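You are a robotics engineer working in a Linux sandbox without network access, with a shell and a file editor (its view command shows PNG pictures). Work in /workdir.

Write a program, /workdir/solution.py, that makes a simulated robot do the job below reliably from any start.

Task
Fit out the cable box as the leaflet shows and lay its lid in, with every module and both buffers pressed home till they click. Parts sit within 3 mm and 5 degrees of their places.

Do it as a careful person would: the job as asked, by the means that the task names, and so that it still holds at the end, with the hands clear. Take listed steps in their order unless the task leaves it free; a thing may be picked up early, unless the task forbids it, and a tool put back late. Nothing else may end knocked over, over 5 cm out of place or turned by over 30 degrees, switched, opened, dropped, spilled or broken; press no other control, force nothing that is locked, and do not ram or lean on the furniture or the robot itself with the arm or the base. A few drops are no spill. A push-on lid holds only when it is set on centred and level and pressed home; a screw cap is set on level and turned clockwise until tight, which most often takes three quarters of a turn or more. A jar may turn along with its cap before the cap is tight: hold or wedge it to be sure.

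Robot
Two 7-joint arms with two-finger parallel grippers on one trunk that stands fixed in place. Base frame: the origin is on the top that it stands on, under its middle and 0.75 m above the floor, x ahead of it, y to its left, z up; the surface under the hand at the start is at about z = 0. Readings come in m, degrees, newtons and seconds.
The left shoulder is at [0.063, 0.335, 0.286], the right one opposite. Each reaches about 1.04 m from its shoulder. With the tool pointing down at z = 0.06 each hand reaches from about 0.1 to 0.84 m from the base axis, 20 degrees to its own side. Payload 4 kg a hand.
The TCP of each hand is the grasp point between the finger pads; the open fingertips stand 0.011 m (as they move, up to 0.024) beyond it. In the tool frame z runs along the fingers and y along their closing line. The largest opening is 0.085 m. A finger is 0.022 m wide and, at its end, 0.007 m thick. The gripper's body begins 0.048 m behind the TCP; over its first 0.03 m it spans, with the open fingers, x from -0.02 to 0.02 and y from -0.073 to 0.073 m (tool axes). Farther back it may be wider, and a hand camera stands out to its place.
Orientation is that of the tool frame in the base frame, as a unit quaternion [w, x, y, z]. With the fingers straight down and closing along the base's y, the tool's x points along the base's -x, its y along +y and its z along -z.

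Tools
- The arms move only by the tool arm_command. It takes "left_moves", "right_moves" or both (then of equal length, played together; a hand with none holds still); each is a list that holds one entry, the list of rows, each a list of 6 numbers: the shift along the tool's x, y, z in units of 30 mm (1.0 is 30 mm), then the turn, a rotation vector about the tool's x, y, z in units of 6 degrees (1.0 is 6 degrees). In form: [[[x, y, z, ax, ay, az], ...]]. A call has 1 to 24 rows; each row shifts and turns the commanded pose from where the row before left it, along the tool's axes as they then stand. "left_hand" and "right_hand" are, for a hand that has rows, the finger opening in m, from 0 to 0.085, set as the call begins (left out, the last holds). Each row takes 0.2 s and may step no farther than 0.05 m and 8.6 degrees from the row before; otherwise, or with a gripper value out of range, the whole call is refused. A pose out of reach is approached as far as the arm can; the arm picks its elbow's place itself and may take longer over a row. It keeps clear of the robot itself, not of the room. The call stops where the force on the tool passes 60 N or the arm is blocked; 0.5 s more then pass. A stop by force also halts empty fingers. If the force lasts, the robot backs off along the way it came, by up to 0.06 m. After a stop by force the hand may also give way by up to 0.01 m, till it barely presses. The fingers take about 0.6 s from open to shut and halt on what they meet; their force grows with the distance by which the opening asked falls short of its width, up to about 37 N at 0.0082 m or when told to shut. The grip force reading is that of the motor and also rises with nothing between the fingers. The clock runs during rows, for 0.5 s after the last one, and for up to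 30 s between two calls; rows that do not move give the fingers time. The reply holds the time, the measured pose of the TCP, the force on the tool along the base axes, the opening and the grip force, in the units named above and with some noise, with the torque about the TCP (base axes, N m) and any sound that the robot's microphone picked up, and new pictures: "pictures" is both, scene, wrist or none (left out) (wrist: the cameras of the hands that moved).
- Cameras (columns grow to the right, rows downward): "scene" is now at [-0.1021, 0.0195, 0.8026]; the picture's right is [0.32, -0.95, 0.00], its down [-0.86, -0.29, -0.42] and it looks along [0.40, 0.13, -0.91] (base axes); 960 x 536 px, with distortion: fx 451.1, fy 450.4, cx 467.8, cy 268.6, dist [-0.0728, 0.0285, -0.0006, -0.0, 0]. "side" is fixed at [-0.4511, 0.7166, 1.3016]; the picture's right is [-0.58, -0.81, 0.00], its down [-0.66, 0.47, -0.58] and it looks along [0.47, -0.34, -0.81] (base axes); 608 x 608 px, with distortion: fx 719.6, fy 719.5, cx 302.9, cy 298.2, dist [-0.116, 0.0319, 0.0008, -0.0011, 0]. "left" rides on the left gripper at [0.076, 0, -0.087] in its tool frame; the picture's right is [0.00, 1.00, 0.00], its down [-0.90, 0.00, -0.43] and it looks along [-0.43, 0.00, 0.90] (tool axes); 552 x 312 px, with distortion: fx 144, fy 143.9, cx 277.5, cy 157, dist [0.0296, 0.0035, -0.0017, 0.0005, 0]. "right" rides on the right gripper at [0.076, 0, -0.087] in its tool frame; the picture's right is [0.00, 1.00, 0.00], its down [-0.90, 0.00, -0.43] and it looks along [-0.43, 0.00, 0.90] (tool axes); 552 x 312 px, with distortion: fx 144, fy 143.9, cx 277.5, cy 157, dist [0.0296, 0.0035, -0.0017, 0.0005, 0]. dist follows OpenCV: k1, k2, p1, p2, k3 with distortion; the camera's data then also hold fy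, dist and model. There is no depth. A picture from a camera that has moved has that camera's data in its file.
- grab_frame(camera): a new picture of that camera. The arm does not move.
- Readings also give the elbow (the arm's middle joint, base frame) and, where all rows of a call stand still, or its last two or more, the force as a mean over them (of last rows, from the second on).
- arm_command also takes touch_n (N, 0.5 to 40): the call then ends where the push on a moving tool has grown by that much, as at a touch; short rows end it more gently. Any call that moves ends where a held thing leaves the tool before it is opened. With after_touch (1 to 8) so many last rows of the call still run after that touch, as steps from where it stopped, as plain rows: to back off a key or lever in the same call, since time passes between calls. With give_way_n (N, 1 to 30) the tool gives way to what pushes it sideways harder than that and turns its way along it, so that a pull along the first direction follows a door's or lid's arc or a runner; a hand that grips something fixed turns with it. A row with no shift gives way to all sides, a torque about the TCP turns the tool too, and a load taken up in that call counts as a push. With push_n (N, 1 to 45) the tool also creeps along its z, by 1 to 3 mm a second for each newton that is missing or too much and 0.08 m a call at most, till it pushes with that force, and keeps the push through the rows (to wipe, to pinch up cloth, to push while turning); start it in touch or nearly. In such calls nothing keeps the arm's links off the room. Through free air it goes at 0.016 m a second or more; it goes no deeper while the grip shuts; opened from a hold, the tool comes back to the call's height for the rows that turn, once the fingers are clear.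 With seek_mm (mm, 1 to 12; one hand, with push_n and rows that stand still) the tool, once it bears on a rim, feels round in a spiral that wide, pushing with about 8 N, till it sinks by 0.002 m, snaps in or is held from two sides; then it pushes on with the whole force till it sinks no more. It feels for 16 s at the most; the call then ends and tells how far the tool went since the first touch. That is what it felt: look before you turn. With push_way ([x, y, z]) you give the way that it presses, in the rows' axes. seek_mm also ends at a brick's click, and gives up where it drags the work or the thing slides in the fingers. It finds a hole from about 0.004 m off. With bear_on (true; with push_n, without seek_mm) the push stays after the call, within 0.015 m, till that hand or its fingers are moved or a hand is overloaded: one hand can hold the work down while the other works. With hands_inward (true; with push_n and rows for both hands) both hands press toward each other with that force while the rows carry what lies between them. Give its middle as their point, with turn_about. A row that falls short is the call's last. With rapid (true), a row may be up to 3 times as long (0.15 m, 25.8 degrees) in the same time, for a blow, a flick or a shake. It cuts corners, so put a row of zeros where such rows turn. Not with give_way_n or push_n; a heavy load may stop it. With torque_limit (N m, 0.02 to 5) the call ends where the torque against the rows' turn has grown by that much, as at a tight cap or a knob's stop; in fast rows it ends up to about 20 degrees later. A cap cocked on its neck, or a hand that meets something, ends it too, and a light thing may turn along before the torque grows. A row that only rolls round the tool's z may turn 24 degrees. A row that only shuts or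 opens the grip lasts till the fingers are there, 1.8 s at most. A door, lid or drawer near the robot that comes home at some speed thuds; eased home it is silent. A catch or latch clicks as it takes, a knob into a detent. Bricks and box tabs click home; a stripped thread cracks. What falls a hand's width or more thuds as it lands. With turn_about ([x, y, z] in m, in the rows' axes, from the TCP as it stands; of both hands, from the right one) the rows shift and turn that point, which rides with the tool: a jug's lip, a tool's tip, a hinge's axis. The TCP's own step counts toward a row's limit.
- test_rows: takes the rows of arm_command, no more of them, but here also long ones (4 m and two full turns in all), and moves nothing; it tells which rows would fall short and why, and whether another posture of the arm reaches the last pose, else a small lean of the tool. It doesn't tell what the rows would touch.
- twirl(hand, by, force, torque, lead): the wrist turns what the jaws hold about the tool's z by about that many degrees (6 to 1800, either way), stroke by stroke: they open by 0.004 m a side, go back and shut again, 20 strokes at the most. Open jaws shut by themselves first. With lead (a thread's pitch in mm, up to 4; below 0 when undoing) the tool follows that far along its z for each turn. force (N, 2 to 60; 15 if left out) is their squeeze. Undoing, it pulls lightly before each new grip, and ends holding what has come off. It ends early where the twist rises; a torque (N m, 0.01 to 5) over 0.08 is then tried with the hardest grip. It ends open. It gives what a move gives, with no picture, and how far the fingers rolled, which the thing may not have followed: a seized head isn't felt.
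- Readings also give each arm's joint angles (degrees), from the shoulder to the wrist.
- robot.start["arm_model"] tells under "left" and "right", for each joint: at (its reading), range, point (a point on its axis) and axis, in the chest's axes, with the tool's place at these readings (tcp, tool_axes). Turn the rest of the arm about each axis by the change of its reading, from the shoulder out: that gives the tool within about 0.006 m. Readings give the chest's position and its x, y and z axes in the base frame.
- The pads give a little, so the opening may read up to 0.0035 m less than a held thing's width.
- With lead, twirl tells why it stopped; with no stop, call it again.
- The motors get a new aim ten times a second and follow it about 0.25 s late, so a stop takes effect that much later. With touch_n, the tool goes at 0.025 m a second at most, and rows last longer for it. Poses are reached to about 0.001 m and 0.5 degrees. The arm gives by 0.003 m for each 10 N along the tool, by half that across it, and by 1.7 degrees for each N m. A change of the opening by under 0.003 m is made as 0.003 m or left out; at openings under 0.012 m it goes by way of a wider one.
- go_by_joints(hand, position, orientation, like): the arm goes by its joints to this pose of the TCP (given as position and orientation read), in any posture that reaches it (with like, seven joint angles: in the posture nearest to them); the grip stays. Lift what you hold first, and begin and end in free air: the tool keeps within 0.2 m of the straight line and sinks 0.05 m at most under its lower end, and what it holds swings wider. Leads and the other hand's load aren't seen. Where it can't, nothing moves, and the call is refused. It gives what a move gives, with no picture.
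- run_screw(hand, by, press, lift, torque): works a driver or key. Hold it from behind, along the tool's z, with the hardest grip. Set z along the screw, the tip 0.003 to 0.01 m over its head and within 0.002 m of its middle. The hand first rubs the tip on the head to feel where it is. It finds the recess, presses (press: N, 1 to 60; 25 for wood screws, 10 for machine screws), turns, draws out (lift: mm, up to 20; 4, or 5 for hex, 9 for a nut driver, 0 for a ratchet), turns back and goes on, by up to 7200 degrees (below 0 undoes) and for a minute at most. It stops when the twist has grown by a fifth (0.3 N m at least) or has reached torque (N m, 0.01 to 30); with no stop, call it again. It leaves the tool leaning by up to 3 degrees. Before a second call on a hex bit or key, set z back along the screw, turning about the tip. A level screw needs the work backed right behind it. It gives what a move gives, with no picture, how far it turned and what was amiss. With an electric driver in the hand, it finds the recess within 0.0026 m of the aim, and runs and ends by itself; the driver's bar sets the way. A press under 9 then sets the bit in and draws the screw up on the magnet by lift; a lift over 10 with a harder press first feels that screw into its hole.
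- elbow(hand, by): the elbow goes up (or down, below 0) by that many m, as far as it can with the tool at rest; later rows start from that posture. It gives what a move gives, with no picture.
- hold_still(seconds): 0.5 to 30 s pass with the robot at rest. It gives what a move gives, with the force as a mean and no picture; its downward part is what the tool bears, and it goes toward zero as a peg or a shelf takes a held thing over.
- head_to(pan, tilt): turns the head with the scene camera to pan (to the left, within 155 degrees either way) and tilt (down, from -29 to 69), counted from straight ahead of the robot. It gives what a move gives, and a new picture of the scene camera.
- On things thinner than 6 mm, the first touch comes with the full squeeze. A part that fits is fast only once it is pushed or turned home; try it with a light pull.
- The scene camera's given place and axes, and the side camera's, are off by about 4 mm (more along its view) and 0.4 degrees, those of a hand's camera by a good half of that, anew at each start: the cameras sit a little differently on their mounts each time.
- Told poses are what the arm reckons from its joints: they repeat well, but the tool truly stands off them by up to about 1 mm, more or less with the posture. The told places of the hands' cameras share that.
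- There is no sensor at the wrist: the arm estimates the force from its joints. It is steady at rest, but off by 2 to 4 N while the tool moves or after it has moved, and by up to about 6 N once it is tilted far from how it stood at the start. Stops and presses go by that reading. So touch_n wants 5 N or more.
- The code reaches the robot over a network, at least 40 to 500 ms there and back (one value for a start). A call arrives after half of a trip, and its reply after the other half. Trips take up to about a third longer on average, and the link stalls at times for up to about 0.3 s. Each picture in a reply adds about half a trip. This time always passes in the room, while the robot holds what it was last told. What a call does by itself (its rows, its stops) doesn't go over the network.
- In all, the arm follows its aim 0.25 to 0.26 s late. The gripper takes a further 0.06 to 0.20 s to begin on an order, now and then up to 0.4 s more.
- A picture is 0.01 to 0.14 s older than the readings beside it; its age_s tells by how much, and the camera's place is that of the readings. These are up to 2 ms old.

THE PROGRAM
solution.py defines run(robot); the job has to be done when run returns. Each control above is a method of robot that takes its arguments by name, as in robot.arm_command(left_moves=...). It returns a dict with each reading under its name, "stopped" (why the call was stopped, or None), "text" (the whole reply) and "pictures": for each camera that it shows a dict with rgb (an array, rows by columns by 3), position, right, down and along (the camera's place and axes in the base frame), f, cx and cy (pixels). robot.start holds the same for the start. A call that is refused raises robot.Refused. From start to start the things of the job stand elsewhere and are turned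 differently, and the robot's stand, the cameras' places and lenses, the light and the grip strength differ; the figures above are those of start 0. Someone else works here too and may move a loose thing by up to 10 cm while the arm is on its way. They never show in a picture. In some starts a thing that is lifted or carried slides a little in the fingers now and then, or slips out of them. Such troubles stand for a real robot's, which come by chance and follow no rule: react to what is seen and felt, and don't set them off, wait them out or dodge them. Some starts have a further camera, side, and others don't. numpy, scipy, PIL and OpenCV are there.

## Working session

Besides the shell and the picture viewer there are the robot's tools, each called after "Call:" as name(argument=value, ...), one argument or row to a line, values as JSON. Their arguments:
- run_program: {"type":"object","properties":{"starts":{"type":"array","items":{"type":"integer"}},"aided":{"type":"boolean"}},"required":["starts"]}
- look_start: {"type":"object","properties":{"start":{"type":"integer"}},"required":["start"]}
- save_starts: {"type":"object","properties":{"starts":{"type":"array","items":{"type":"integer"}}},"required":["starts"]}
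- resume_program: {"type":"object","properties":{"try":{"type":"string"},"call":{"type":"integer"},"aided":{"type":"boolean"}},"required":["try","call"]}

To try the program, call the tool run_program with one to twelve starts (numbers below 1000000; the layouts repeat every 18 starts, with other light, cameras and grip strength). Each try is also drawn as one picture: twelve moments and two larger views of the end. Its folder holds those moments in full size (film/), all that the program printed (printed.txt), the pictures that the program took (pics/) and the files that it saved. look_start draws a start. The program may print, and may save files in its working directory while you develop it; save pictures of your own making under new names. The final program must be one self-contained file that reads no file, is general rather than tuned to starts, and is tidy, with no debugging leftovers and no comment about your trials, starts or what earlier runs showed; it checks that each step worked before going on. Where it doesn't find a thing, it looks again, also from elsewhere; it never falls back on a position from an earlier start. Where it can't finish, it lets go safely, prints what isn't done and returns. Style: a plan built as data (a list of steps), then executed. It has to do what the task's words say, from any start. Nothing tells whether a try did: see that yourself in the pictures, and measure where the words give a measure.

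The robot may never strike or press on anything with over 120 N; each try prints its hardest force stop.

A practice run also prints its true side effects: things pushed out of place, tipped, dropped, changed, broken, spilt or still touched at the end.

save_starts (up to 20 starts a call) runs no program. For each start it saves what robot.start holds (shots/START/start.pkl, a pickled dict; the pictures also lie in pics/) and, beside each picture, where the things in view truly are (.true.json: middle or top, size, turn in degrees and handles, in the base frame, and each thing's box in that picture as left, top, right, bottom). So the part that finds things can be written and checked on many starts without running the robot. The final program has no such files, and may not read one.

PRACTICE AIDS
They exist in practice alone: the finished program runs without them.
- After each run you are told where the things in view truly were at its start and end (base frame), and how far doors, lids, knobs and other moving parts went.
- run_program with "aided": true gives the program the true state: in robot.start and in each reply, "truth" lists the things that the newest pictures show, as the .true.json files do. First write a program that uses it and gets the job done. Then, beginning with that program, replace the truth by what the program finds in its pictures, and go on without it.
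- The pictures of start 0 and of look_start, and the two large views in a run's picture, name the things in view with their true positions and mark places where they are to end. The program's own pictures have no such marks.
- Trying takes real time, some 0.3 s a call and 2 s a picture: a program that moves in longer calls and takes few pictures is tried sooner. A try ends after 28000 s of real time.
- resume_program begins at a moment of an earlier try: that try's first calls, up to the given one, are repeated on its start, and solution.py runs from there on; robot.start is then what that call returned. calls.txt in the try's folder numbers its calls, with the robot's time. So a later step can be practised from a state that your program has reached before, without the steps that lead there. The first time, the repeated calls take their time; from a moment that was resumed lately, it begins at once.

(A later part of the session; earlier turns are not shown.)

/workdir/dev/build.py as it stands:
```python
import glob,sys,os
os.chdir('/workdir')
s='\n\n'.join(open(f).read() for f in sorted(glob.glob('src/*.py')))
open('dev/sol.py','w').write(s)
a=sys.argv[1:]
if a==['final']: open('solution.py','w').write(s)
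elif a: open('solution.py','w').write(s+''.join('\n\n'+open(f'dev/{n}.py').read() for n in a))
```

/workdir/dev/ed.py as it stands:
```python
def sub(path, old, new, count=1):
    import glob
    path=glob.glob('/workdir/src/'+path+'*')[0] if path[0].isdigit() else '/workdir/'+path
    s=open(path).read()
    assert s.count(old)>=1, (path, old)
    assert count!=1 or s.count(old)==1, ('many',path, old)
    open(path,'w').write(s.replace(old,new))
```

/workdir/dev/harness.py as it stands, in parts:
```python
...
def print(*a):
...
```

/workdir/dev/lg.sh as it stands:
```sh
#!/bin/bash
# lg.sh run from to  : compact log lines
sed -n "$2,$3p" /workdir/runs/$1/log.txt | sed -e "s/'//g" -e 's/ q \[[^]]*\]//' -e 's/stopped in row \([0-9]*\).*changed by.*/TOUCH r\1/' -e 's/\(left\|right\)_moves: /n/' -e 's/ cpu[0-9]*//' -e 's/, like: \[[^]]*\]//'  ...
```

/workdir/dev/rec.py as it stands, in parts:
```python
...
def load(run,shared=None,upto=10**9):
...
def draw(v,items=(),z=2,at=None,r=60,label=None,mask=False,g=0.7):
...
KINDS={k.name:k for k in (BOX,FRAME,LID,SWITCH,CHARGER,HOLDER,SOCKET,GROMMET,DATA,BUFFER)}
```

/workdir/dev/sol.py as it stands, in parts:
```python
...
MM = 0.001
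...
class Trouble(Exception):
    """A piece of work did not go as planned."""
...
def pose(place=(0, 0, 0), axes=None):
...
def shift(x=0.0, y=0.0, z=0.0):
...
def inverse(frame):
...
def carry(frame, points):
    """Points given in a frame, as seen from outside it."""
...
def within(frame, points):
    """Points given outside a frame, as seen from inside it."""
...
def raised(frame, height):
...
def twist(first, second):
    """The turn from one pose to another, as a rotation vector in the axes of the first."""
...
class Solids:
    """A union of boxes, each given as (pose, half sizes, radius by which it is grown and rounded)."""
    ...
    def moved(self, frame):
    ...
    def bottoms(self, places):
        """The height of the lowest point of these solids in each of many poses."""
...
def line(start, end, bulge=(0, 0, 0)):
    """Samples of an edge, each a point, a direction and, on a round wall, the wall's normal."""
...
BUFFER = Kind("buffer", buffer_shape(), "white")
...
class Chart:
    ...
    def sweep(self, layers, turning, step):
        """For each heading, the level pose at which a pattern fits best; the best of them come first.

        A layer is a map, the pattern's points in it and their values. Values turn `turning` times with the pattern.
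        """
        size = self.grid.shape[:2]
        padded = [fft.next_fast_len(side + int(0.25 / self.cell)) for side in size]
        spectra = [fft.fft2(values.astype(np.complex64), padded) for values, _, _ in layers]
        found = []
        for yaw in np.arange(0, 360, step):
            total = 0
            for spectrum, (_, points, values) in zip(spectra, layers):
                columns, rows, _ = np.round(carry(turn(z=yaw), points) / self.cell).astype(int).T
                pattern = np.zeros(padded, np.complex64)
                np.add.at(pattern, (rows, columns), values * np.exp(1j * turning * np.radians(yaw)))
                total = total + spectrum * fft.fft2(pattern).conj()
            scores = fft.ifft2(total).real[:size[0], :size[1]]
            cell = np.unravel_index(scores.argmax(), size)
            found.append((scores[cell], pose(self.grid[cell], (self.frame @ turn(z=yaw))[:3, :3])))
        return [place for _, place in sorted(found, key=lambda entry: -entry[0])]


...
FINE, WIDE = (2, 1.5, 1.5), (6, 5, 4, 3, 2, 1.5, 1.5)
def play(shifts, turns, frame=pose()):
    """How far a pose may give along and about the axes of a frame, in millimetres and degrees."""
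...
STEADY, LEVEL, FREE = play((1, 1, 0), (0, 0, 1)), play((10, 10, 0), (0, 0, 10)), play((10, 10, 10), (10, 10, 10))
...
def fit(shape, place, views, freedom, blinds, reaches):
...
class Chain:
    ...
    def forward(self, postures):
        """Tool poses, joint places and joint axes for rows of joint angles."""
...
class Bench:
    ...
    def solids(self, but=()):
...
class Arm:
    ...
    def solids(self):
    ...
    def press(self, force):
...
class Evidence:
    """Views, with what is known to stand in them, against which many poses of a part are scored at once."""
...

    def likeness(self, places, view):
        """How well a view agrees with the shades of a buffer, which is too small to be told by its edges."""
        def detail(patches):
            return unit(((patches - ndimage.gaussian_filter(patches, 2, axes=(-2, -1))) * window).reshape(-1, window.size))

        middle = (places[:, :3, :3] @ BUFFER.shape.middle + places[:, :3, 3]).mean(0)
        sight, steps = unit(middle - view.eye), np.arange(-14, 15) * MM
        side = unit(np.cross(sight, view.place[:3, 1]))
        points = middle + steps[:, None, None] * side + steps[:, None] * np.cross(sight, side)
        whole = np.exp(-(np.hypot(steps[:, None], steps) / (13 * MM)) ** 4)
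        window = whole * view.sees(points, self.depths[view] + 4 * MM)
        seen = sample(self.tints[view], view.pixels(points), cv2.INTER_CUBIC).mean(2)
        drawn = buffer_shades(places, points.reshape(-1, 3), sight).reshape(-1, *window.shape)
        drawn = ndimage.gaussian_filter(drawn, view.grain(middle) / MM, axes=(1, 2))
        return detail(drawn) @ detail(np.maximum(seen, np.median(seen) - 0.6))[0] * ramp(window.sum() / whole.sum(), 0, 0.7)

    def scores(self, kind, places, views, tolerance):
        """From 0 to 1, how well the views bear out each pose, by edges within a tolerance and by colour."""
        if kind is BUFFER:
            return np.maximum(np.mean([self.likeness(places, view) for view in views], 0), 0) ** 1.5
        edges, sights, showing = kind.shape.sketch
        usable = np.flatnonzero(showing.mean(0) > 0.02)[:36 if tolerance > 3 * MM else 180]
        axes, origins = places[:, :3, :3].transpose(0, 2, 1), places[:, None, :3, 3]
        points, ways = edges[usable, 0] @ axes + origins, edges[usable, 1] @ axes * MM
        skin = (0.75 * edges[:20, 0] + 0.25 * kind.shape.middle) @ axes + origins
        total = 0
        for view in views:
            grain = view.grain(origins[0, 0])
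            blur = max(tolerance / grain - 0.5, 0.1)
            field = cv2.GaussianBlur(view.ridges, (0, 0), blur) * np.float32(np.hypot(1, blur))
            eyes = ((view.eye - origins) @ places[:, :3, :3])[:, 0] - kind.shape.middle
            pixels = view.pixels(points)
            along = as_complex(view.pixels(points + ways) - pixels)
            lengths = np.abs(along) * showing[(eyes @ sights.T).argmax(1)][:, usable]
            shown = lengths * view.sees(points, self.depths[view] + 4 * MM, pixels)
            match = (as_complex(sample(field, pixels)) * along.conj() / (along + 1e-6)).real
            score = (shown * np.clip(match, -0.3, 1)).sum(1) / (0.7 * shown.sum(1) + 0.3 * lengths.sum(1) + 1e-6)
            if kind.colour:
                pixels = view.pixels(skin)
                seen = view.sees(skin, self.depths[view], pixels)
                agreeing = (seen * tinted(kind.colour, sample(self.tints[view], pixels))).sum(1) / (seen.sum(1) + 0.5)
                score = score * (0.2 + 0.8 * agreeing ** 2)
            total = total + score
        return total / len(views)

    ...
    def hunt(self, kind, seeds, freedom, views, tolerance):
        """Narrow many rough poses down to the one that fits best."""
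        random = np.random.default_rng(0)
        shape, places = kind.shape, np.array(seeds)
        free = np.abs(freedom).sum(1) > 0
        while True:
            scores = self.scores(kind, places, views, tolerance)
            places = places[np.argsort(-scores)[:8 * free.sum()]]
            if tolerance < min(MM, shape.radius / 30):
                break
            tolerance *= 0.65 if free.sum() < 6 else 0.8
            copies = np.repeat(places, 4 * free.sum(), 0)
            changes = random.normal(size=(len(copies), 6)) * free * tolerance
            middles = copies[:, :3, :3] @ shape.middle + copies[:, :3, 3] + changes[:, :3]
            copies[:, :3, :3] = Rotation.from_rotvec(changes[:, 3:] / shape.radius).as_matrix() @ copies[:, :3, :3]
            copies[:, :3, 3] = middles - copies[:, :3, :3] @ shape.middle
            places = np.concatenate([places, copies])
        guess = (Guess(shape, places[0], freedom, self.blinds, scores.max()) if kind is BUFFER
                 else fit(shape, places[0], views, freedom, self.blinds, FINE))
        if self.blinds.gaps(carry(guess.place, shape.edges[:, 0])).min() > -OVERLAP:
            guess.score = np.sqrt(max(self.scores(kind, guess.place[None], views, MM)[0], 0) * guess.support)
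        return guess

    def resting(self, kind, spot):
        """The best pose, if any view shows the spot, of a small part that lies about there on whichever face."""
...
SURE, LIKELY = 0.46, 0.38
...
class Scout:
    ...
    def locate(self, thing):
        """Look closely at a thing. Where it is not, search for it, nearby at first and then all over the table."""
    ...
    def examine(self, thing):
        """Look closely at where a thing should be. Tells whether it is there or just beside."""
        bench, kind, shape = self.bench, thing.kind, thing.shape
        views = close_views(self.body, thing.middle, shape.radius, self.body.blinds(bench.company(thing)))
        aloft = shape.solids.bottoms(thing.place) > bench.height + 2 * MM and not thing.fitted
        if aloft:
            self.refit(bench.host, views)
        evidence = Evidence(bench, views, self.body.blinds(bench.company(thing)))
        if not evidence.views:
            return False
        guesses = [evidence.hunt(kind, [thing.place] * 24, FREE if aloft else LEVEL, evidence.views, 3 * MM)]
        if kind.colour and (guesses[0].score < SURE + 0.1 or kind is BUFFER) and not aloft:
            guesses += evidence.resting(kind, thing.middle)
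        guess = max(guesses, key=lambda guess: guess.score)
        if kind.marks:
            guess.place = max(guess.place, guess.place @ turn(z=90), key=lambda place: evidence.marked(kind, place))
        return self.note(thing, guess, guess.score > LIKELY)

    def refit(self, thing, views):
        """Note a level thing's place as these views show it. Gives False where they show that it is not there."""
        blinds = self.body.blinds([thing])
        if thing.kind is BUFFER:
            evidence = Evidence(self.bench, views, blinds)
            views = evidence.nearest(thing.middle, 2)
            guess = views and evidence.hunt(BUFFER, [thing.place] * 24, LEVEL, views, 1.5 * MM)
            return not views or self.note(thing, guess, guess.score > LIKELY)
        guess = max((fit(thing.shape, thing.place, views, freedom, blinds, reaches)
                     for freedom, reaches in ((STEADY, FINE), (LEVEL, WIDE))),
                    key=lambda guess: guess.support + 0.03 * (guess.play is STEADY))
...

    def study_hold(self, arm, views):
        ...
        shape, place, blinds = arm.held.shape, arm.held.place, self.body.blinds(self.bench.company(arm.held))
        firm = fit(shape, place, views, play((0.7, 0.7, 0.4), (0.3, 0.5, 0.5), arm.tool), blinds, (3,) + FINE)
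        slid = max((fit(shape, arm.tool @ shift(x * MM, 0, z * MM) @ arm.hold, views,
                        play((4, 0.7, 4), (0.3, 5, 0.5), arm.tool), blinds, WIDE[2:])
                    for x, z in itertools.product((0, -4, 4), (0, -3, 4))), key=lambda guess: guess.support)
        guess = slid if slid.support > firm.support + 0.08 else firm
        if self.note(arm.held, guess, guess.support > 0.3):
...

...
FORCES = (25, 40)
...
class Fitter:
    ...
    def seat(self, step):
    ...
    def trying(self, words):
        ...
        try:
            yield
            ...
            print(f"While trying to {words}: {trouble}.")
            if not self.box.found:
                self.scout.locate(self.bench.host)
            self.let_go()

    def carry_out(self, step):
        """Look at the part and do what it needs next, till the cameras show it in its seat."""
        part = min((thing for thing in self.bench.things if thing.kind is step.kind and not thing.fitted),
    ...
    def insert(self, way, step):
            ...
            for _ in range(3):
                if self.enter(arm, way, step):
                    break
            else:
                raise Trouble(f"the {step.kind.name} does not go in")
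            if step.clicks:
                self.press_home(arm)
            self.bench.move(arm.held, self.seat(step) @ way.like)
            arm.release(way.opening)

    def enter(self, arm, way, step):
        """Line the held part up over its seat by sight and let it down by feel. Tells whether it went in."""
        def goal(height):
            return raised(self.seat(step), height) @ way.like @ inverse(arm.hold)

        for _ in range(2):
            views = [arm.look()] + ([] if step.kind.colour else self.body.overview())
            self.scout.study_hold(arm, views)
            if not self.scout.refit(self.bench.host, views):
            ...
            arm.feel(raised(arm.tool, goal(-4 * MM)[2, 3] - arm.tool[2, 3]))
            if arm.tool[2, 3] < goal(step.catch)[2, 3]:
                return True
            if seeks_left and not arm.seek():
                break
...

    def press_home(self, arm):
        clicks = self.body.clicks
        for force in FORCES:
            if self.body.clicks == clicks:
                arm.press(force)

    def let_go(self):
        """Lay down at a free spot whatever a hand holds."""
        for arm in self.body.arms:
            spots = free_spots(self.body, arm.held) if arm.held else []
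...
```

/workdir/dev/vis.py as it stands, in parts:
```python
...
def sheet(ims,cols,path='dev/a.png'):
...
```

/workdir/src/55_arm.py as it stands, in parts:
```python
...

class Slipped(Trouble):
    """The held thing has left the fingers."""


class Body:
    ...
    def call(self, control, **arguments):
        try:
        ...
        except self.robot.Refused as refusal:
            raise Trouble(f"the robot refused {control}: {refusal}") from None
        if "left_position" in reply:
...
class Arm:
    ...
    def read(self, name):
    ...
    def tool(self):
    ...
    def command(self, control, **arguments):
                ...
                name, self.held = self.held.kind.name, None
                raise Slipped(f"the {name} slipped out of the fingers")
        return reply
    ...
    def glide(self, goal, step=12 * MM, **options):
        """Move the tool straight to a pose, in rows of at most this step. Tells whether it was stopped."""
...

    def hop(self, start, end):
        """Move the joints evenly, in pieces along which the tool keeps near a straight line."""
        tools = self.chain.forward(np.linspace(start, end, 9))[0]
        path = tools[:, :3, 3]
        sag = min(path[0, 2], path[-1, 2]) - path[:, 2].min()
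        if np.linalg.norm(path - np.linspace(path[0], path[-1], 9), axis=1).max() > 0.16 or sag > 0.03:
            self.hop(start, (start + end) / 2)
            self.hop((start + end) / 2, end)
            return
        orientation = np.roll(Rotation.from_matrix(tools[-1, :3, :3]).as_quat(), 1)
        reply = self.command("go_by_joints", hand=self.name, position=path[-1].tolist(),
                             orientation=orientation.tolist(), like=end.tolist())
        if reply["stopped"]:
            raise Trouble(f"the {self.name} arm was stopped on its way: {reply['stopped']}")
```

```bash
cd /workdir && dev/lg.sh 017_start0 1010 1068; dev/lg.sh 017_start2 790 828
```

```text
c686 t1592 go_ {hand: left} (231.4 -397.5 58.9 -171.0 38.5) F [3.5, 1.0, -0.1] w32.7
c687 t1596 go_ {hand: left} (260.0 -274.1 98.4 -224.8 60.0) F [2.3, 0.4, -0.9] w32.7
c688 t1596 go_ {hand: left} (260.2 -274.0 58.1 -224.7 60.1) F [2.9, 0.7, 1.0] w32.7
c690 t1597 arm {n1, pictures: wrist} (260.1 -274.0 58.3 -224.7 60.1) F [2.9, 0.8, 1.1] w32.7 v117
note buffer (318.2 -331.9 5.4 -225.9 90.0) sup 0.89 shown 0 score 0.89 ok
c691 t1598 arm {n1} (258.8 -272.4 57.4 -225.9 59.9) F [2.0, -0.2, 0.2] w32.7
c692 t1602 arm {n13, touch_n: 6} (297.9 -310.6 27.5 -225.8 59.8) F [2.3, 0.7, 0.3] w32.7
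c693 t1604 arm {n13, touch_n: 6} (297.7 -310.7 19.9 -226.2 60.5) F [2.0, 0.2, 1.9] w32.7  TOUCH r10
c694 t1606 arm {n8, touch_n: 6} (297.8 -310.7 20.1 -226.1 60.1) F [3.3, 0.2, 1.5] w32.7  TOUCH r5
c695 t1606 arm {n1} (296.0 -309.5 21.1 -225.6 59.6) F [2.6, 1.1, 0.0] w32.7
c696 t1608 arm {n1, left_hand: 0.0} (296.0 -309.6 21.2 -225.6 59.6) F [2.5, 1.1, 0.2] w11.8
c697 t1609 arm {n2} (297.5 -309.3 28.1 -225.7 59.6) F [4.3, -0.5, 1.0] w11.8
c698 t1610 arm {n5} (259.0 -273.7 57.4 -224.8 59.9) F [2.1, -0.9, 0.7] w11.8
c699 t1611 go_ {hand: left} (259.8 -274.3 98.7 -224.8 59.9) F [3.3, -0.2, 0.2] w11.8
c700 t1619 go_ {hand: left} (201.0 228.4 237.1 -210.4 30.0) F [0.9, -0.9, 1.0] w11.8
c701 t1621 go_ {hand: left} (201.0 228.8 136.5 -210.4 30.0) F [-0.5, -0.4, 2.4] w11.8
c703 t1622 arm {n1, pictures: wrist} (200.8 228.5 136.9 -210.5 29.9) F [-0.6, -0.5, 2.5] w11.8 v118
note buffer (188.3 236.1 104.6 -30.5 1.3) sup 0.81 shown 15 score 0.00 ok
hold [ 1.7 -0.2  0.2] [ 0.   1.3 -0. ]
note frame (194.5 122.3 42.0 -90.6 0.0) sup 0.80 shown 390 score 0.00 ok
c704 t1625 arm {n13, touch_n: 6} (173.8 244.3 86.2 -210.5 31.2) F [1.1, -1.3, 1.6] w12.5
c705 t1626 arm {n1, pictures: wrist} (173.6 244.4 86.1 -210.5 31.3) F [1.2, -1.3, 1.7] w12.5 v119
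note buffer (160.4 252.7 54.4 -30.5 0.1) sup 0.77 shown 17 score 0.00 ok
hold [ 1.5 -0.4  0.2] [ 0.   1.2 -0. ]
note frame (195.2 122.5 42.0 -90.4 0.0) sup 0.80 shown 391 score 0.00 ok
c706 t1627 arm {n1, touch_n: 6} (174.5 244.7 84.9 -210.4 31.3) F [0.5, 0.0, 1.3] w12.5
c707 t1629 arm {n11, touch_n: 6} (174.8 243.6 78.2 -210.5 31.2) F [-0.2, -2.4, 0.3] w12.5  TOUCH r8
c708 t1630 arm {n6, touch_n: 6} (174.8 243.8 76.0 -210.5 31.3) F [-0.6, -1.8, 1.5] w12.5  TOUCH r4
c709 t1632 arm {n5, touch_n: 6} (174.8 243.8 76.0 -210.3 31.4) F [0.6, -0.9, 2.1] w12.5  TOUCH r3
entered True [0.7 0.4 2.3]
c710 t1634 arm {n18, touch_n: 25} (175.0 244.1 74.5 -210.4 31.6) F [2.1, -2.2, 4.6] w12.5 [heard: snap] TOUCH r9
c711 t1635 arm {n1, left_hand: 0.02} (174.4 245.2 74.4 -210.2 31.5) F [0.4, -0.7, 1.6] w19.4
c712 t1636 arm {n2} (174.3 244.7 85.0 -210.2 31.2) F [0.8, -0.5, 0.9] w19.4
c713 t1638 arm {n6} (201.6 228.8 137.2 -210.2 30.1) F [-0.2, -1.5, 2.0] w19.4
c714 t1639 go_ {hand: left} (170.7 247.3 144.2 -210.1 19.9) F [0.2, -1.5, 1.0] w19.4
c715 t1640 arm {n1, pictures: wrist} (170.8 247.2 144.2 -210.1 20.0) F [0.3, -1.4, 1.0] w19.4 v120
c716 t1643 go_ {hand: left} (161.3 243.1 109.8 -269.9 45.3) F [-2.4, -1.0, 1.4] w19.4
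c717 t1643 arm {n1, pictures: wrist} (161.2 243.2 109.8 -269.8 45.2) F [-2.5, -1.0, 1.4] w19.4 v121
note frame (194.8 122.7 42.0 -90.7 0.0) sup 0.76 shown 579 score 0.00 ok
note buffer (158.2 253.6 41.3 -59.6 5.0) sup 0.32 shown 0 score 0.30 REJECTED
c718 t1650 go_ {hand: left} (270.4 -281.7 523.7 -256.0 53.7) F [2.3, 0.9, 0.2] w19.4
c719 t1652 go_ {hand: left} (216.4 -190.7 973.3 -250.7 77.1) F [4.0, 1.7, 1.1] w19.4
c720 t1654 go_ {hand: left} (92.3 205.4 1276.2 -250.6 28.2) F [1.3, 0.1, 1.1] w19.4
c721 t1657 go_ {hand: right} (550.4 141.4 757.9 -136.6 76.1) F [0.8, 2.7, -3.0] w32.7
c722 t1660 go_ {hand: right} (224.4 190.2 169.6 -90.2 0.3) F [-1.4, 0.6, -1.7] w32.7
c723 t1661 arm {n1, pictures: wrist} (224.4 190.2 169.7 -90.2 0.2) F [-1.4, 0.7, -1.6] w32.7 v122
c724 t1666 go_ {hand: right} (223.9 190.0 169.1 -0.3 0.3) F [0.7, 1.0, -2.1] w32.7
c725 t1667 arm {n1, pictures: wrist} (224.0 190.1 169.1 -0.3 0.2) F [0.7, 1.1, -2.0] w32.7 v123
c726 t1675 go_ {hand: right} (218.7 279.9 169.1 -135.0 0.3) F [0.8, 0.8, -2.2] w32.7
c727 t1676 arm {n1, pictures: wrist} (218.9 279.9 169.3 -135.0 0.3) F [0.9, 0.8, -2.2] w32.7


c518 t1157 go_ {hand: left} (235.6 -149.4 137.3 -158.1 29.8) F [0.6, 3.4, 0.1] w11.6
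c520 t1158 arm {n1, pictures: wrist} (235.6 -149.4 137.1 -158.1 30.0) F [0.6, 3.1, 0.1] w11.6 v106
note buffer (213.7 -158.0 104.2 21.9 0.8) sup 0.82 shown 15 score 0.00 ok
hold [-5.4 -0.1  5. ] [ 0.  -0.8 -0. ]
note frame (316.8 -218.4 42.6 -37.9 0.0) sup 0.79 shown 390 score 0.00 ok
c521 t1161 arm {n11, touch_n: 6} (214.0 -158.3 87.4 -158.1 29.3) F [-1.1, 1.8, 1.3] w12.4
c522 t1162 arm {n1, pictures: wrist} (214.2 -158.2 87.2 -158.1 29.3) F [-1.1, 1.8, 1.4] w12.4 v107
note buffer (192.7 -167.0 54.2 21.9 0.3) sup 0.81 shown 17 score 0.00 ok
hold [-5.5  0.   5. ] [ 0.  -0.8 -0. ]
note frame (316.3 -218.8 42.6 -38.0 0.0) sup 0.80 shown 356 score 0.00 ok
c523 t1163 arm {n1, touch_n: 6} (213.4 -157.4 87.0 -158.1 29.3) F [-1.1, 1.7, 1.0] w12.4
c524 t1165 arm {n11, touch_n: 6} (213.6 -157.5 79.1 -157.8 29.4) F [0.3, 1.0, 0.5] w12.4  TOUCH r10
c525 t1167 arm {n5, touch_n: 6} (213.7 -157.7 79.1 -157.8 29.3) F [0.5, 1.1, -0.4] w12.4  TOUCH r4
entered True [ 0.1 -0.3  3.5]
c526 t1170 arm {n18, touch_n: 25} (213.5 -158.3 79.2 -158.2 29.2) F [-0.3, 2.2, -0.1] w12.4  TOUCH r12
c527 t1173 arm {n18, touch_n: 40} (214.5 -158.4 79.0 -158.8 30.7) F [-0.8, 3.7, 2.5] w12.4  TOUCH r12
c528 t1174 arm {n1, left_hand: 0.02} (214.6 -158.4 78.8 -158.7 30.7) F [-0.6, 3.3, 0.9] w20.0
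c529 t1175 arm {n2} (214.3 -158.2 85.7 -158.7 30.7) F [0.0, 4.0, -0.6] w20.0
c530 t1177 arm {n5} (236.2 -149.3 137.4 -158.1 29.7) F [-1.4, 2.0, 0.4] w19.6
c531 t1178 go_ {hand: left} (175.1 -166.8 108.0 -180.0 19.9) F [-0.5, 1.3, 0.1] w20.0
c532 t1179 arm {n1, pictures: wrist} (175.5 -166.6 108.3 -179.8 20.0) F [-0.5, 1.3, 0.0] w20.0 v108
c533 t1185 go_ {hand: left} (209.5 -135.6 99.5 60.1 0.3) F [1.2, -0.2, 0.0] w20.0
c534 t1186 arm {n1, pictures: wrist} (209.5 -135.6 99.5 60.1 0.3) F [1.1, -0.1, -0.1] w20.0 v109
note frame (317.4 -217.8 42.6 -37.7 0.0) sup 0.66 shown 718 score 0.00 ok
note buffer (201.4 -167.1 37.1 32.8 9.8) sup 0.37 shown 0 score 0.36 REJECTED
c535 t1191 go_ {hand: left} (305.6 -2.6 169.9 -269.8 0.4) F [1.3, -0.8, 0.4] w19.6
c536 t1192 arm {n1, pictures: wrist} (305.2 -3.1 169.4 90.0 0.3) F [1.4, -1.0, 0.1] w19.6 v110
c537 t1195 go_ {hand: left} (246.3 -72.0 169.6 -225.2 0.3) F [0.4, 1.2, -1.4] w19.6
c538 t1196 arm {n1, pictures: wrist} (246.4 -72.0 169.6 -225.2 0.2) F [0.3, 1.2, -1.4] w19.6 v111
c539 t1203 go_ {hand: left} (187.7 -139.9 169.6 0.2 0.3) F [-0.2, 1.8, -0.6] w19.6
c540 t1204 arm {n1, pictures: wrist} (187.7 -139.8 169.6 0.3 0.3) F [-0.2, 1.9, -0.5] w19.6 v112
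```

```bash
cd /workdir/dev && cat > show.py <<'E'
# show.py run kindname v1,v2.. [r z] [overlay 0/1] ; several groups separated by '/'
from rec import *
import sys
ims=[]
for g in ' '.join(sys.argv[2:]).split('/'):
    a=g.split(); ns=[int(x) for x in a[2].split(',')]; V=load(a[0],upto=max(ns)+1); r,z=(int(a[3]),int(a[4])) if len(a)>3 else (25,6)
    name,_,k=a[1].partition(':'); name=name.replace('_',' ')
    for n in ns:
        v=V[n]; ts=[p for kk,p,f in v.meta['things'] if kk==name]
        if name=='all': ims.append(draw(v,[(KINDS[kk].shape,p) for kk,p,f in v.meta['things']] if len(a)>5 else [],z)); continue
        p=ts[int(k or 0)] if name[0].isalpha() else pose(np.array(eval(name))/1000)
        sh=KINDS[name].shape if name[0].isalpha() else None
        ims.append(draw(v,[(sh,p)] if len(a)>5 else [],z,carry(p,sh.middle) if sh else p[:3,3],r))
vis.sheet(ims,int(sys.argv[1]),'a.png')
E
python show.py 4 017_start0 buffer 118,119,120,121 / 017_start2 buffer 106,107,108,109
```

```text
(no output)
```

View /workdir/dev/a.png

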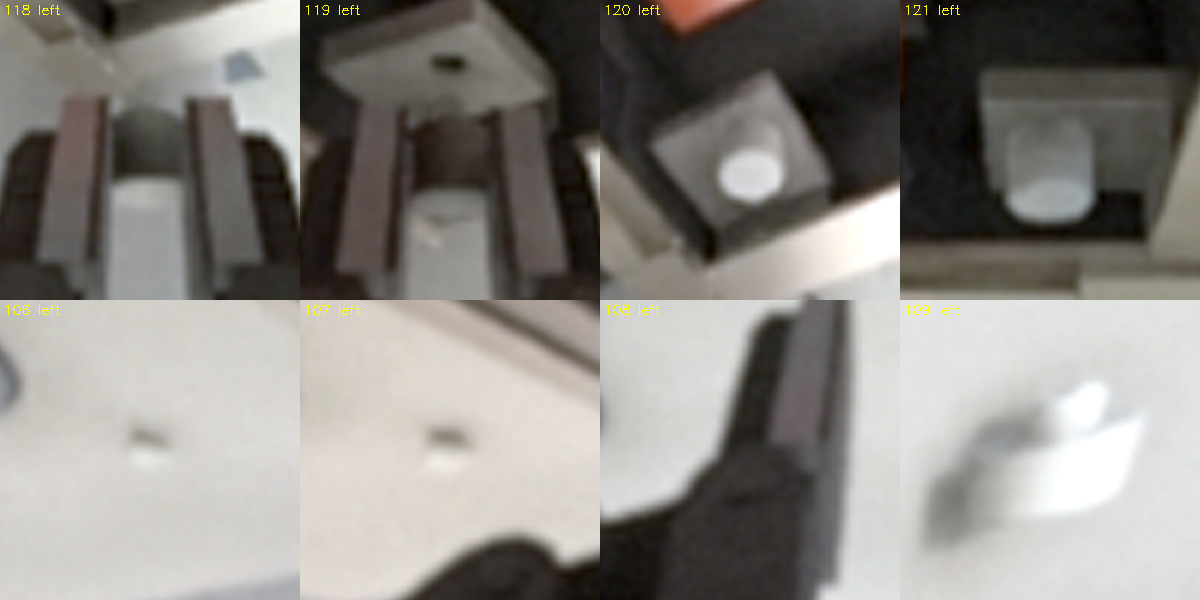

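```bash
cd /workdir/dev && python show.py 4 017_start2 buffer:1 106,107,108,109 / 017_start2 buffer:1 107 25 6 1 / 017_start0 buffer 119,120,121 25 6 1
```

```text
(no output)
```

View /workdir/dev/a.png

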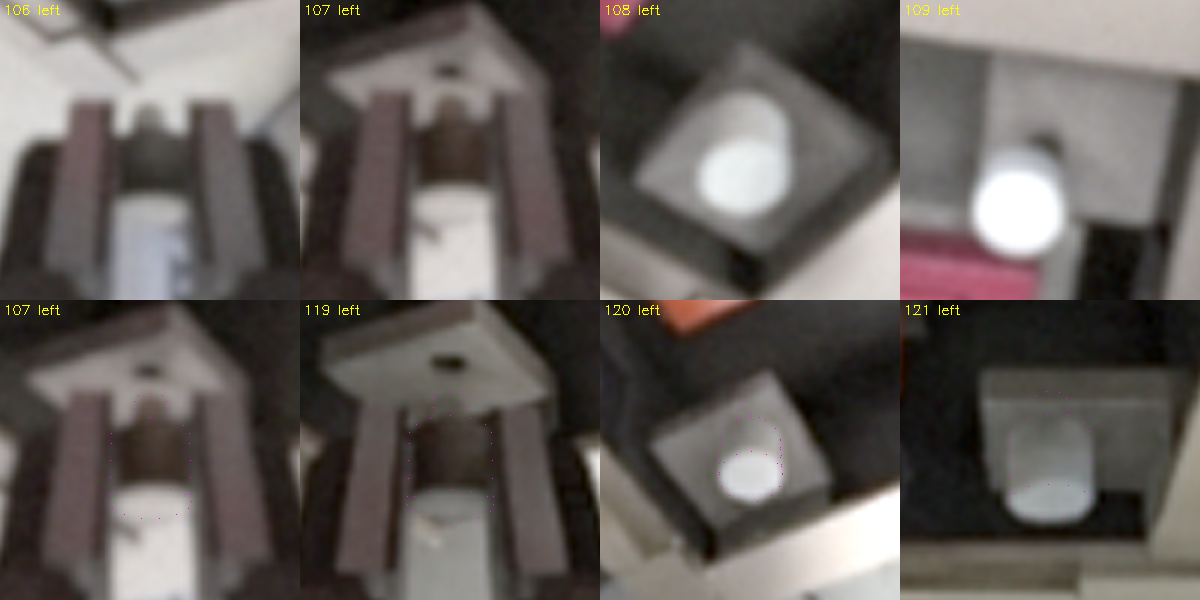

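```bash
cd /workdir
python - <<'E'
import sys; sys.path.insert(0,'dev')
from ed import sub
sub('55','''class Slipped(Trouble):
    """The held thing has left the fingers."""
''','''class Refusal(Trouble):
    """The robot has refused a call, and nothing has moved."""
''')
sub('55','raise Trouble(f"the robot refused','raise Refusal(f"the robot refused')
sub('55','raise Slipped(f"the','raise Trouble(f"the')
s=open('src/55_arm.py').read()
i=s.index('    def hop(')
s=s[:i]+'''    def hop(self, start, end):
        """Move the joints evenly, in pieces that the robot accepts and along which the tool keeps near a line."""
        tools = self.chain.forward(np.linspace(start, end, 9))[0]
        path, orientation = tools[:, :3, 3], np.roll(Rotation.from_matrix(tools[-1, :3, :3]).as_quat(), 1)
        sag = min(path[0, 2], path[-1, 2]) - path[:, 2].min()
        if np.linalg.norm(path - np.linspace(path[0], path[-1], 9), axis=1).max() < 0.16 and sag < 0.03:
            with suppress(Refusal):
                reply = self.command("go_by_joints", hand=self.name, position=path[-1].tolist(),
                                     orientation=orientation.tolist(), like=end.tolist())
                if reply["stopped"]:
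                    raise Trouble(f"the {self.name} arm was stopped on its way: {reply['stopped']}")
                return
        if np.abs(end - start).max() > 8:
            self.hop(start, (start + end) / 2)
            self.hop((start + end) / 2, end)
        elif self.glide(tools[-1]):
            raise Trouble(f"the {self.name} arm was stopped on its way")
'''
open('src/55_arm.py','w').write(s)

sub('64','''        firm = fit(shape, place, views, play((0.7, 0.7, 0.4), (0.3, 0.5, 0.5), arm.tool), blinds, (3,) + FINE)
        slid = max((fit(shape, arm.tool @ shift(x * MM, 0, z * MM) @ arm.hold, views,
                        play((4, 0.7, 4), (0.3, 5, 0.5), arm.tool), blinds, WIDE[2:])
                    for x, z in itertools.product((0, -4, 4), (0, -3, 4))), key=lambda guess: guess.support)
''','''        firm = fit(shape, place, views, play((0.3, 0.7, 0.5), (0.3, 0.5, 0.5), arm.tool), blinds, (3,) + FINE)
        sliding = play((0.3, 0.3, 4), (0, 0, 0)) + play((0, 0, 0), (0.3, 3, 0.5), arm.tool)
        slid = max((fit(shape, raised(place, height * MM), views, sliding, blinds, WIDE[2:]) for height in (2, -1, -4, -7)),
                   key=lambda guess: guess.support)
''')
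E
python dev/build.py; cd dev; cat > t_hold.py <<'E'
from rec import *
import sys
for run in sys.argv[1:]:
  V=load(run); last=None
  for v in V:
    if not v.meta['holds'] or v.camera not in v.meta['holds']: continue
    name,hold=v.meta['holds'][v.camera]; tool=v.meta['tools'][v.camera]
    if last and last[0]==name and v.meta['call']-last[2]<6: hold=last[1]
    last=(name,hold,v.meta['call'])
    shape=KINDS[name].shape; place=tool@hold; blinds=Solids(); views=[v]
    firm = fit(shape, place, views, play((0.3, 0.7, 0.5), (0.3, 0.5, 0.5), tool), blinds, (3,) + FINE)
    sliding = play((0.3, 0.3, 4), (0, 0, 0)) + play((0, 0, 0), (0.3, 3, 0.5), tool)
    slid = max((fit(shape, raised(place, height * MM), views, sliding, blinds, WIDE[2:]) for height in (2, -1, -4, -7)), key=lambda guess: guess.support)
    d=lambda g: '%.2f %s %s'%(g.support,((within(tool,carry(g.place,shape.middle))-carry(hold,shape.middle))*1e3).round(1),(hold[:3,:3]@twist(place,g.place)).round(1))
    print(v.number,name[:6],d(firm),'|',d(slid))
E
python t_hold.py 017_start0 017_start2
```

```text
29 switch 0.83 [-0.1  0.5  0.2] [-0.   0.2  0.1] | 0.83 [-0.   0.3  0.3] [0.  0.6 0.2]
30 switch 0.75 [-0.1  0.4  0.2] [0.  0.4 0.1] | 0.75 [-0.   0.2  0.3] [0.  0.7 0.1]
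36 socket 0.51 [-0.   0.6  0.3] [ 0.1  0.5 -0.1] | 0.60 [-0.2  0.1  0.9] [ 0.1  1.9 -0.2]
37 socket 0.51 [-0.1  0.2  0.1] [ 0.   0.4 -0.1] | 0.53 [-0.1  0.1  0.3] [ 0.1  1.7 -0.2]
45 socket 0.67 [-0.1 -0.3  0.2] [ 0.   0.5 -0. ] | 0.68 [-0.  -0.2  0.4] [-0.   1.1 -0.1]
46 socket 0.58 [-0.1 -0.5  0.2] [-0.   0.   0.1] | 0.66 [-0.  -0.3  0.4] [-0.1 -1.7 -0.1]
52 charge 0.74 [-0.2 -0.4 -0.1] [ 0.  -0.1 -0.1] | 0.80 [-0.2 -0.3 -0.6] [-0.1  2.4  0. ]
53 charge 0.88 [-0.2 -0.5 -0. ] [ 0.  -0.1 -0.1] | 0.91 [-0.1 -0.3 -0.4] [-0.   2.3 -0.1]
59 data m 0.82 [-0.1  0.5  0.2] [-0.  -0.2  0.1] | 0.84 [-0.2  0.3  0.4] [ 0.  -0.7  0.2]
60 data m 0.89 [-0.2  0.4 -0. ] [-0.  -0.3  0.2] | 0.90 [-0.2  0.3 -0.1] [ 0.  -0.7  0.2]
69 gromme 0.80 [0.  0.3 0.1] [ 0.  -0.1  0.1] | 0.78 [-0.   0.2  0.1] [ 0.  -0.6  0.2]
70 gromme 0.72 [-0.   0.1 -0. ] [ 0.  -0.   0.1] | 0.74 [-0.   0.1  0.1] [ 0.  -0.7  0.1]
76 gromme 0.74 [ 0.  -0.5  0.1] [-0.1 -0.   0. ] | 0.77 [-0.  -0.4  0. ] [-0.1 -0.6 -0.2]
77 gromme 0.84 [ 0.  -0.7  0.1] [-0.  -0.  -0.2] | 0.83 [-0.1 -0.5  0.4] [-0.1 -0.2 -0.3]
83 frame 0.54 [-0.  -0.4 -0.2] [-0.3  0.4  0.1] | 0.74 [-0.  -0.3 -2.8] [-0.8  0.4 -0. ]
86 frame 0.51 [ 0.  -0.5  0.3] [-0.   0.7  0.2] | 0.75 [ 0.  -0.3 -2.8] [-0.8  0.3  0. ]
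118 buffer 0.41 [ 0.1 -0.3  0.3] [ 0. -0. -0.] | 0.77 [ 0.8 -0.   1.5] [ 0.   0.9 -0. ]
119 buffer 0.62 [ 0.2 -0.4  0.4] [ 0. -0. -0.] | 0.75 [ 0.6 -0.1  1. ] [ 0.  -0.7 -0. ]
23 switch 0.68 [-0.2  0.5  0. ] [ 0.1  0.2 -0. ] | 0.65 [-0.1  0.2  0.1] [0.  0.6 0.1]
24 switch 0.71 [-0.2  0.4 -0.1] [ 0.  -0.  -0.1] | 0.70 [-0.1  0.2 -0.2] [ 0.  -0.1 -0.1]
30 socket 0.54 [-0.2  0.7 -0.1] [0.  0.4 0.1] | 0.61 [-0.2  0.3  1.1] [0.1 2.5 0.3]
31 socket 0.50 [0.2 0.4 0.7] [0.  0.1 0.1] | 0.59 [0.  0.3 1.2] [0.  3.2 0.3]
37 socket 0.62 [-0.1  0.6  0.2] [0.  0.6 0.1] | 0.67 [-0.2  0.3  1. ] [0.  2.  0.2]
38 socket 0.53 [-0.   0.9 -0. ] [0.  0.4 0.3] | 0.51 [0.  0.4 0.6] [0.1 1.6 0.3]
44 charge 0.68 [0.2 0.3 0.5] [0.  0.5 0.1] | 0.70 [0.  0.1 1.3] [0.  1.6 0.1]
45 charge 0.73 [0.2 0.6 0.4] [0.  0.6 0.1] | 0.74 [0.2 0.3 0.7] [0.  1.8 0.2]
51 data m 0.76 [-0.3  0.7 -0.2] [ 0.1 -0.1 -0.1] | 0.76 [-0.2  0.3 -0.8] [0.  1.9 0.2]
52 data m 0.83 [-0.4  0.9 -0.5] [ 0.  -0.2  0.1] | 0.77 [-0.2  0.4 -1. ] [ 0.1 -0.4  0.2]
58 gromme 0.75 [-0.1  0.3 -0.2] [-0.  0.  0.] | 0.75 [-0.   0.2 -0.6] [-0.   0.1  0.1]
59 gromme 0.74 [-0.1  0.2 -0.2] [ 0.   0.  -0.1] | 0.73 [-0.   0.1 -0.4] [ 0.   0.3 -0.1]
73 gromme 0.73 [0.1 0.3 0.2] [ 0. -0. -0.] | 0.72 [-1.6  0.2  2.8] [ 0.1  0.3 -0. ]
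74 gromme 0.78 [0.1 0.4 0.1] [ 0. -0. -0.] | 0.81 [-1.2  0.2  2. ] [ 0.   0.2 -0. ]
80 frame 0.73 [-0.   0.5 -0.2] [-0.6  0.1  0.2] | 0.70 [-0.   0.4 -0.5] [-0.5 -0.   0.3]
83 frame 0.78 [-0.   0.7 -0.2] [-0.9  0.   0.1] | 0.78 [-0.   0.5 -0.5] [-0.8 -0.   0.2]
106 buffer 0.39 [-0.1 -0.  -0.2] [-0.  0.  0.] | 0.67 [-0.8 -0.  -1.3] [ 0.  -0.7 -0. ]
107 buffer 0.47 [-0.1 -0.1 -0.1] [-0.  0.  0.] | 0.80 [-0.9  0.  -1.6] [ 0.  -1.3 -0. ]
```

```bash
cd /workdir && python - <<'E'
import sys; sys.path.insert(0,'dev')
from ed import sub
sub('30','pose(self.grid[cell], (self.frame','pose(self.grid[cell] * (1, 1, 0), (self.frame')
sub('62','''        if kind is BUFFER:
            return np.maximum(np.mean([self.likeness''','''        if self.faint(kind, places[0]):
            return np.maximum(np.mean([self.likeness''')
sub('62','''scores.max()) if kind is BUFFER
''','''scores.max()) if self.faint(kind, places[0])
''')
sub('62','''    def likeness(self, places, view):
        """How well a view agrees with the shades of a buffer, which is too small to be told by its edges."""
''','''    def faint(self, kind, place):
        """Whether this is a buffer on the pale table, where its edges hardly show."""
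        return kind is BUFFER and abs(kind.shape.solids.bottoms(place) - self.bench.height) < MM

    def likeness(self, places, view):
        """How well a view agrees with the shades of a buffer on the table."""
''')
sub('64','''        guesses = [evidence.hunt(kind, [thing.place] * 24, FREE if aloft else LEVEL, evidence.views, 3 * MM)]
        if kind.colour and (guesses[0].score < SURE + 0.1 or kind is BUFFER) and not aloft:
            guesses += evidence.resting(kind, thing.middle)
        guess = max(guesses, key=lambda guess: guess.score)
''','''        guesses = [evidence.hunt(kind, [thing.place] * 24, LEVEL, evidence.views, 3 * MM)]
        if aloft:
            guesses.append(evidence.hunt(kind, [thing.place] * 24, FREE, evidence.views, 3 * MM))
        elif kind.colour and (guesses[0].score < SURE + 0.1 or kind is BUFFER):
            guesses += evidence.resting(kind, thing.middle)
        guess = max(guesses, key=lambda guess: guess.score - 0.05 * (guess.play is FREE))
''')
sub('64','''        if thing.kind is BUFFER:
            evidence = Evidence(self.bench, views, blinds)
            views''','''        evidence = Evidence(self.bench, views, blinds)
        if evidence.faint(thing.kind, thing.place):
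            views''')
sub('75','''                if self.enter(arm, way, step):
                    break
            else:
                raise Trouble(f"the {step.kind.name} does not go in")
            if step.clicks:
                self.press_home(arm)
''','''                if self.enter(arm, way, step):
                    break
            else:
                raise Trouble(f"the {step.kind.name} does not go in")
''')
sub('75','''            if arm.tool[2, 3] < goal(step.catch)[2, 3]:
                return True
''','''            if below(step.catch) and (not step.clicks or self.press_home(arm) or below(1.2 * MM)):
                return True
''')
sub('75','''            return raised(self.seat(step), height) @ way.like @ inverse(arm.hold)
''','''            return raised(self.seat(step), height) @ way.like @ inverse(arm.hold)

        def below(height):
            return arm.tool[2, 3] < goal(height)[2, 3]
''')
sub('75','''    def press_home(self, arm):
        clicks = self.body.clicks
        for force in FORCES:
            if self.body.clicks == clicks:
                arm.press(force)
''','''    def press_home(self, arm):
        """Press harder and harder till a click is heard. Tells whether one was."""
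        clicks = self.body.clicks
        for force in FORCES:
            arm.press(force)
            if self.body.clicks > clicks:
                return True
        return False
''')
sub('75','''            if not self.box.found:
                self.scout.locate(self.bench.host)
            self.let_go()
''','''            self.let_go()
            if not self.box.found:
                self.scout.locate(self.bench.host)
''')
E
python dev/build.py harness
```

```text
(no output)
```

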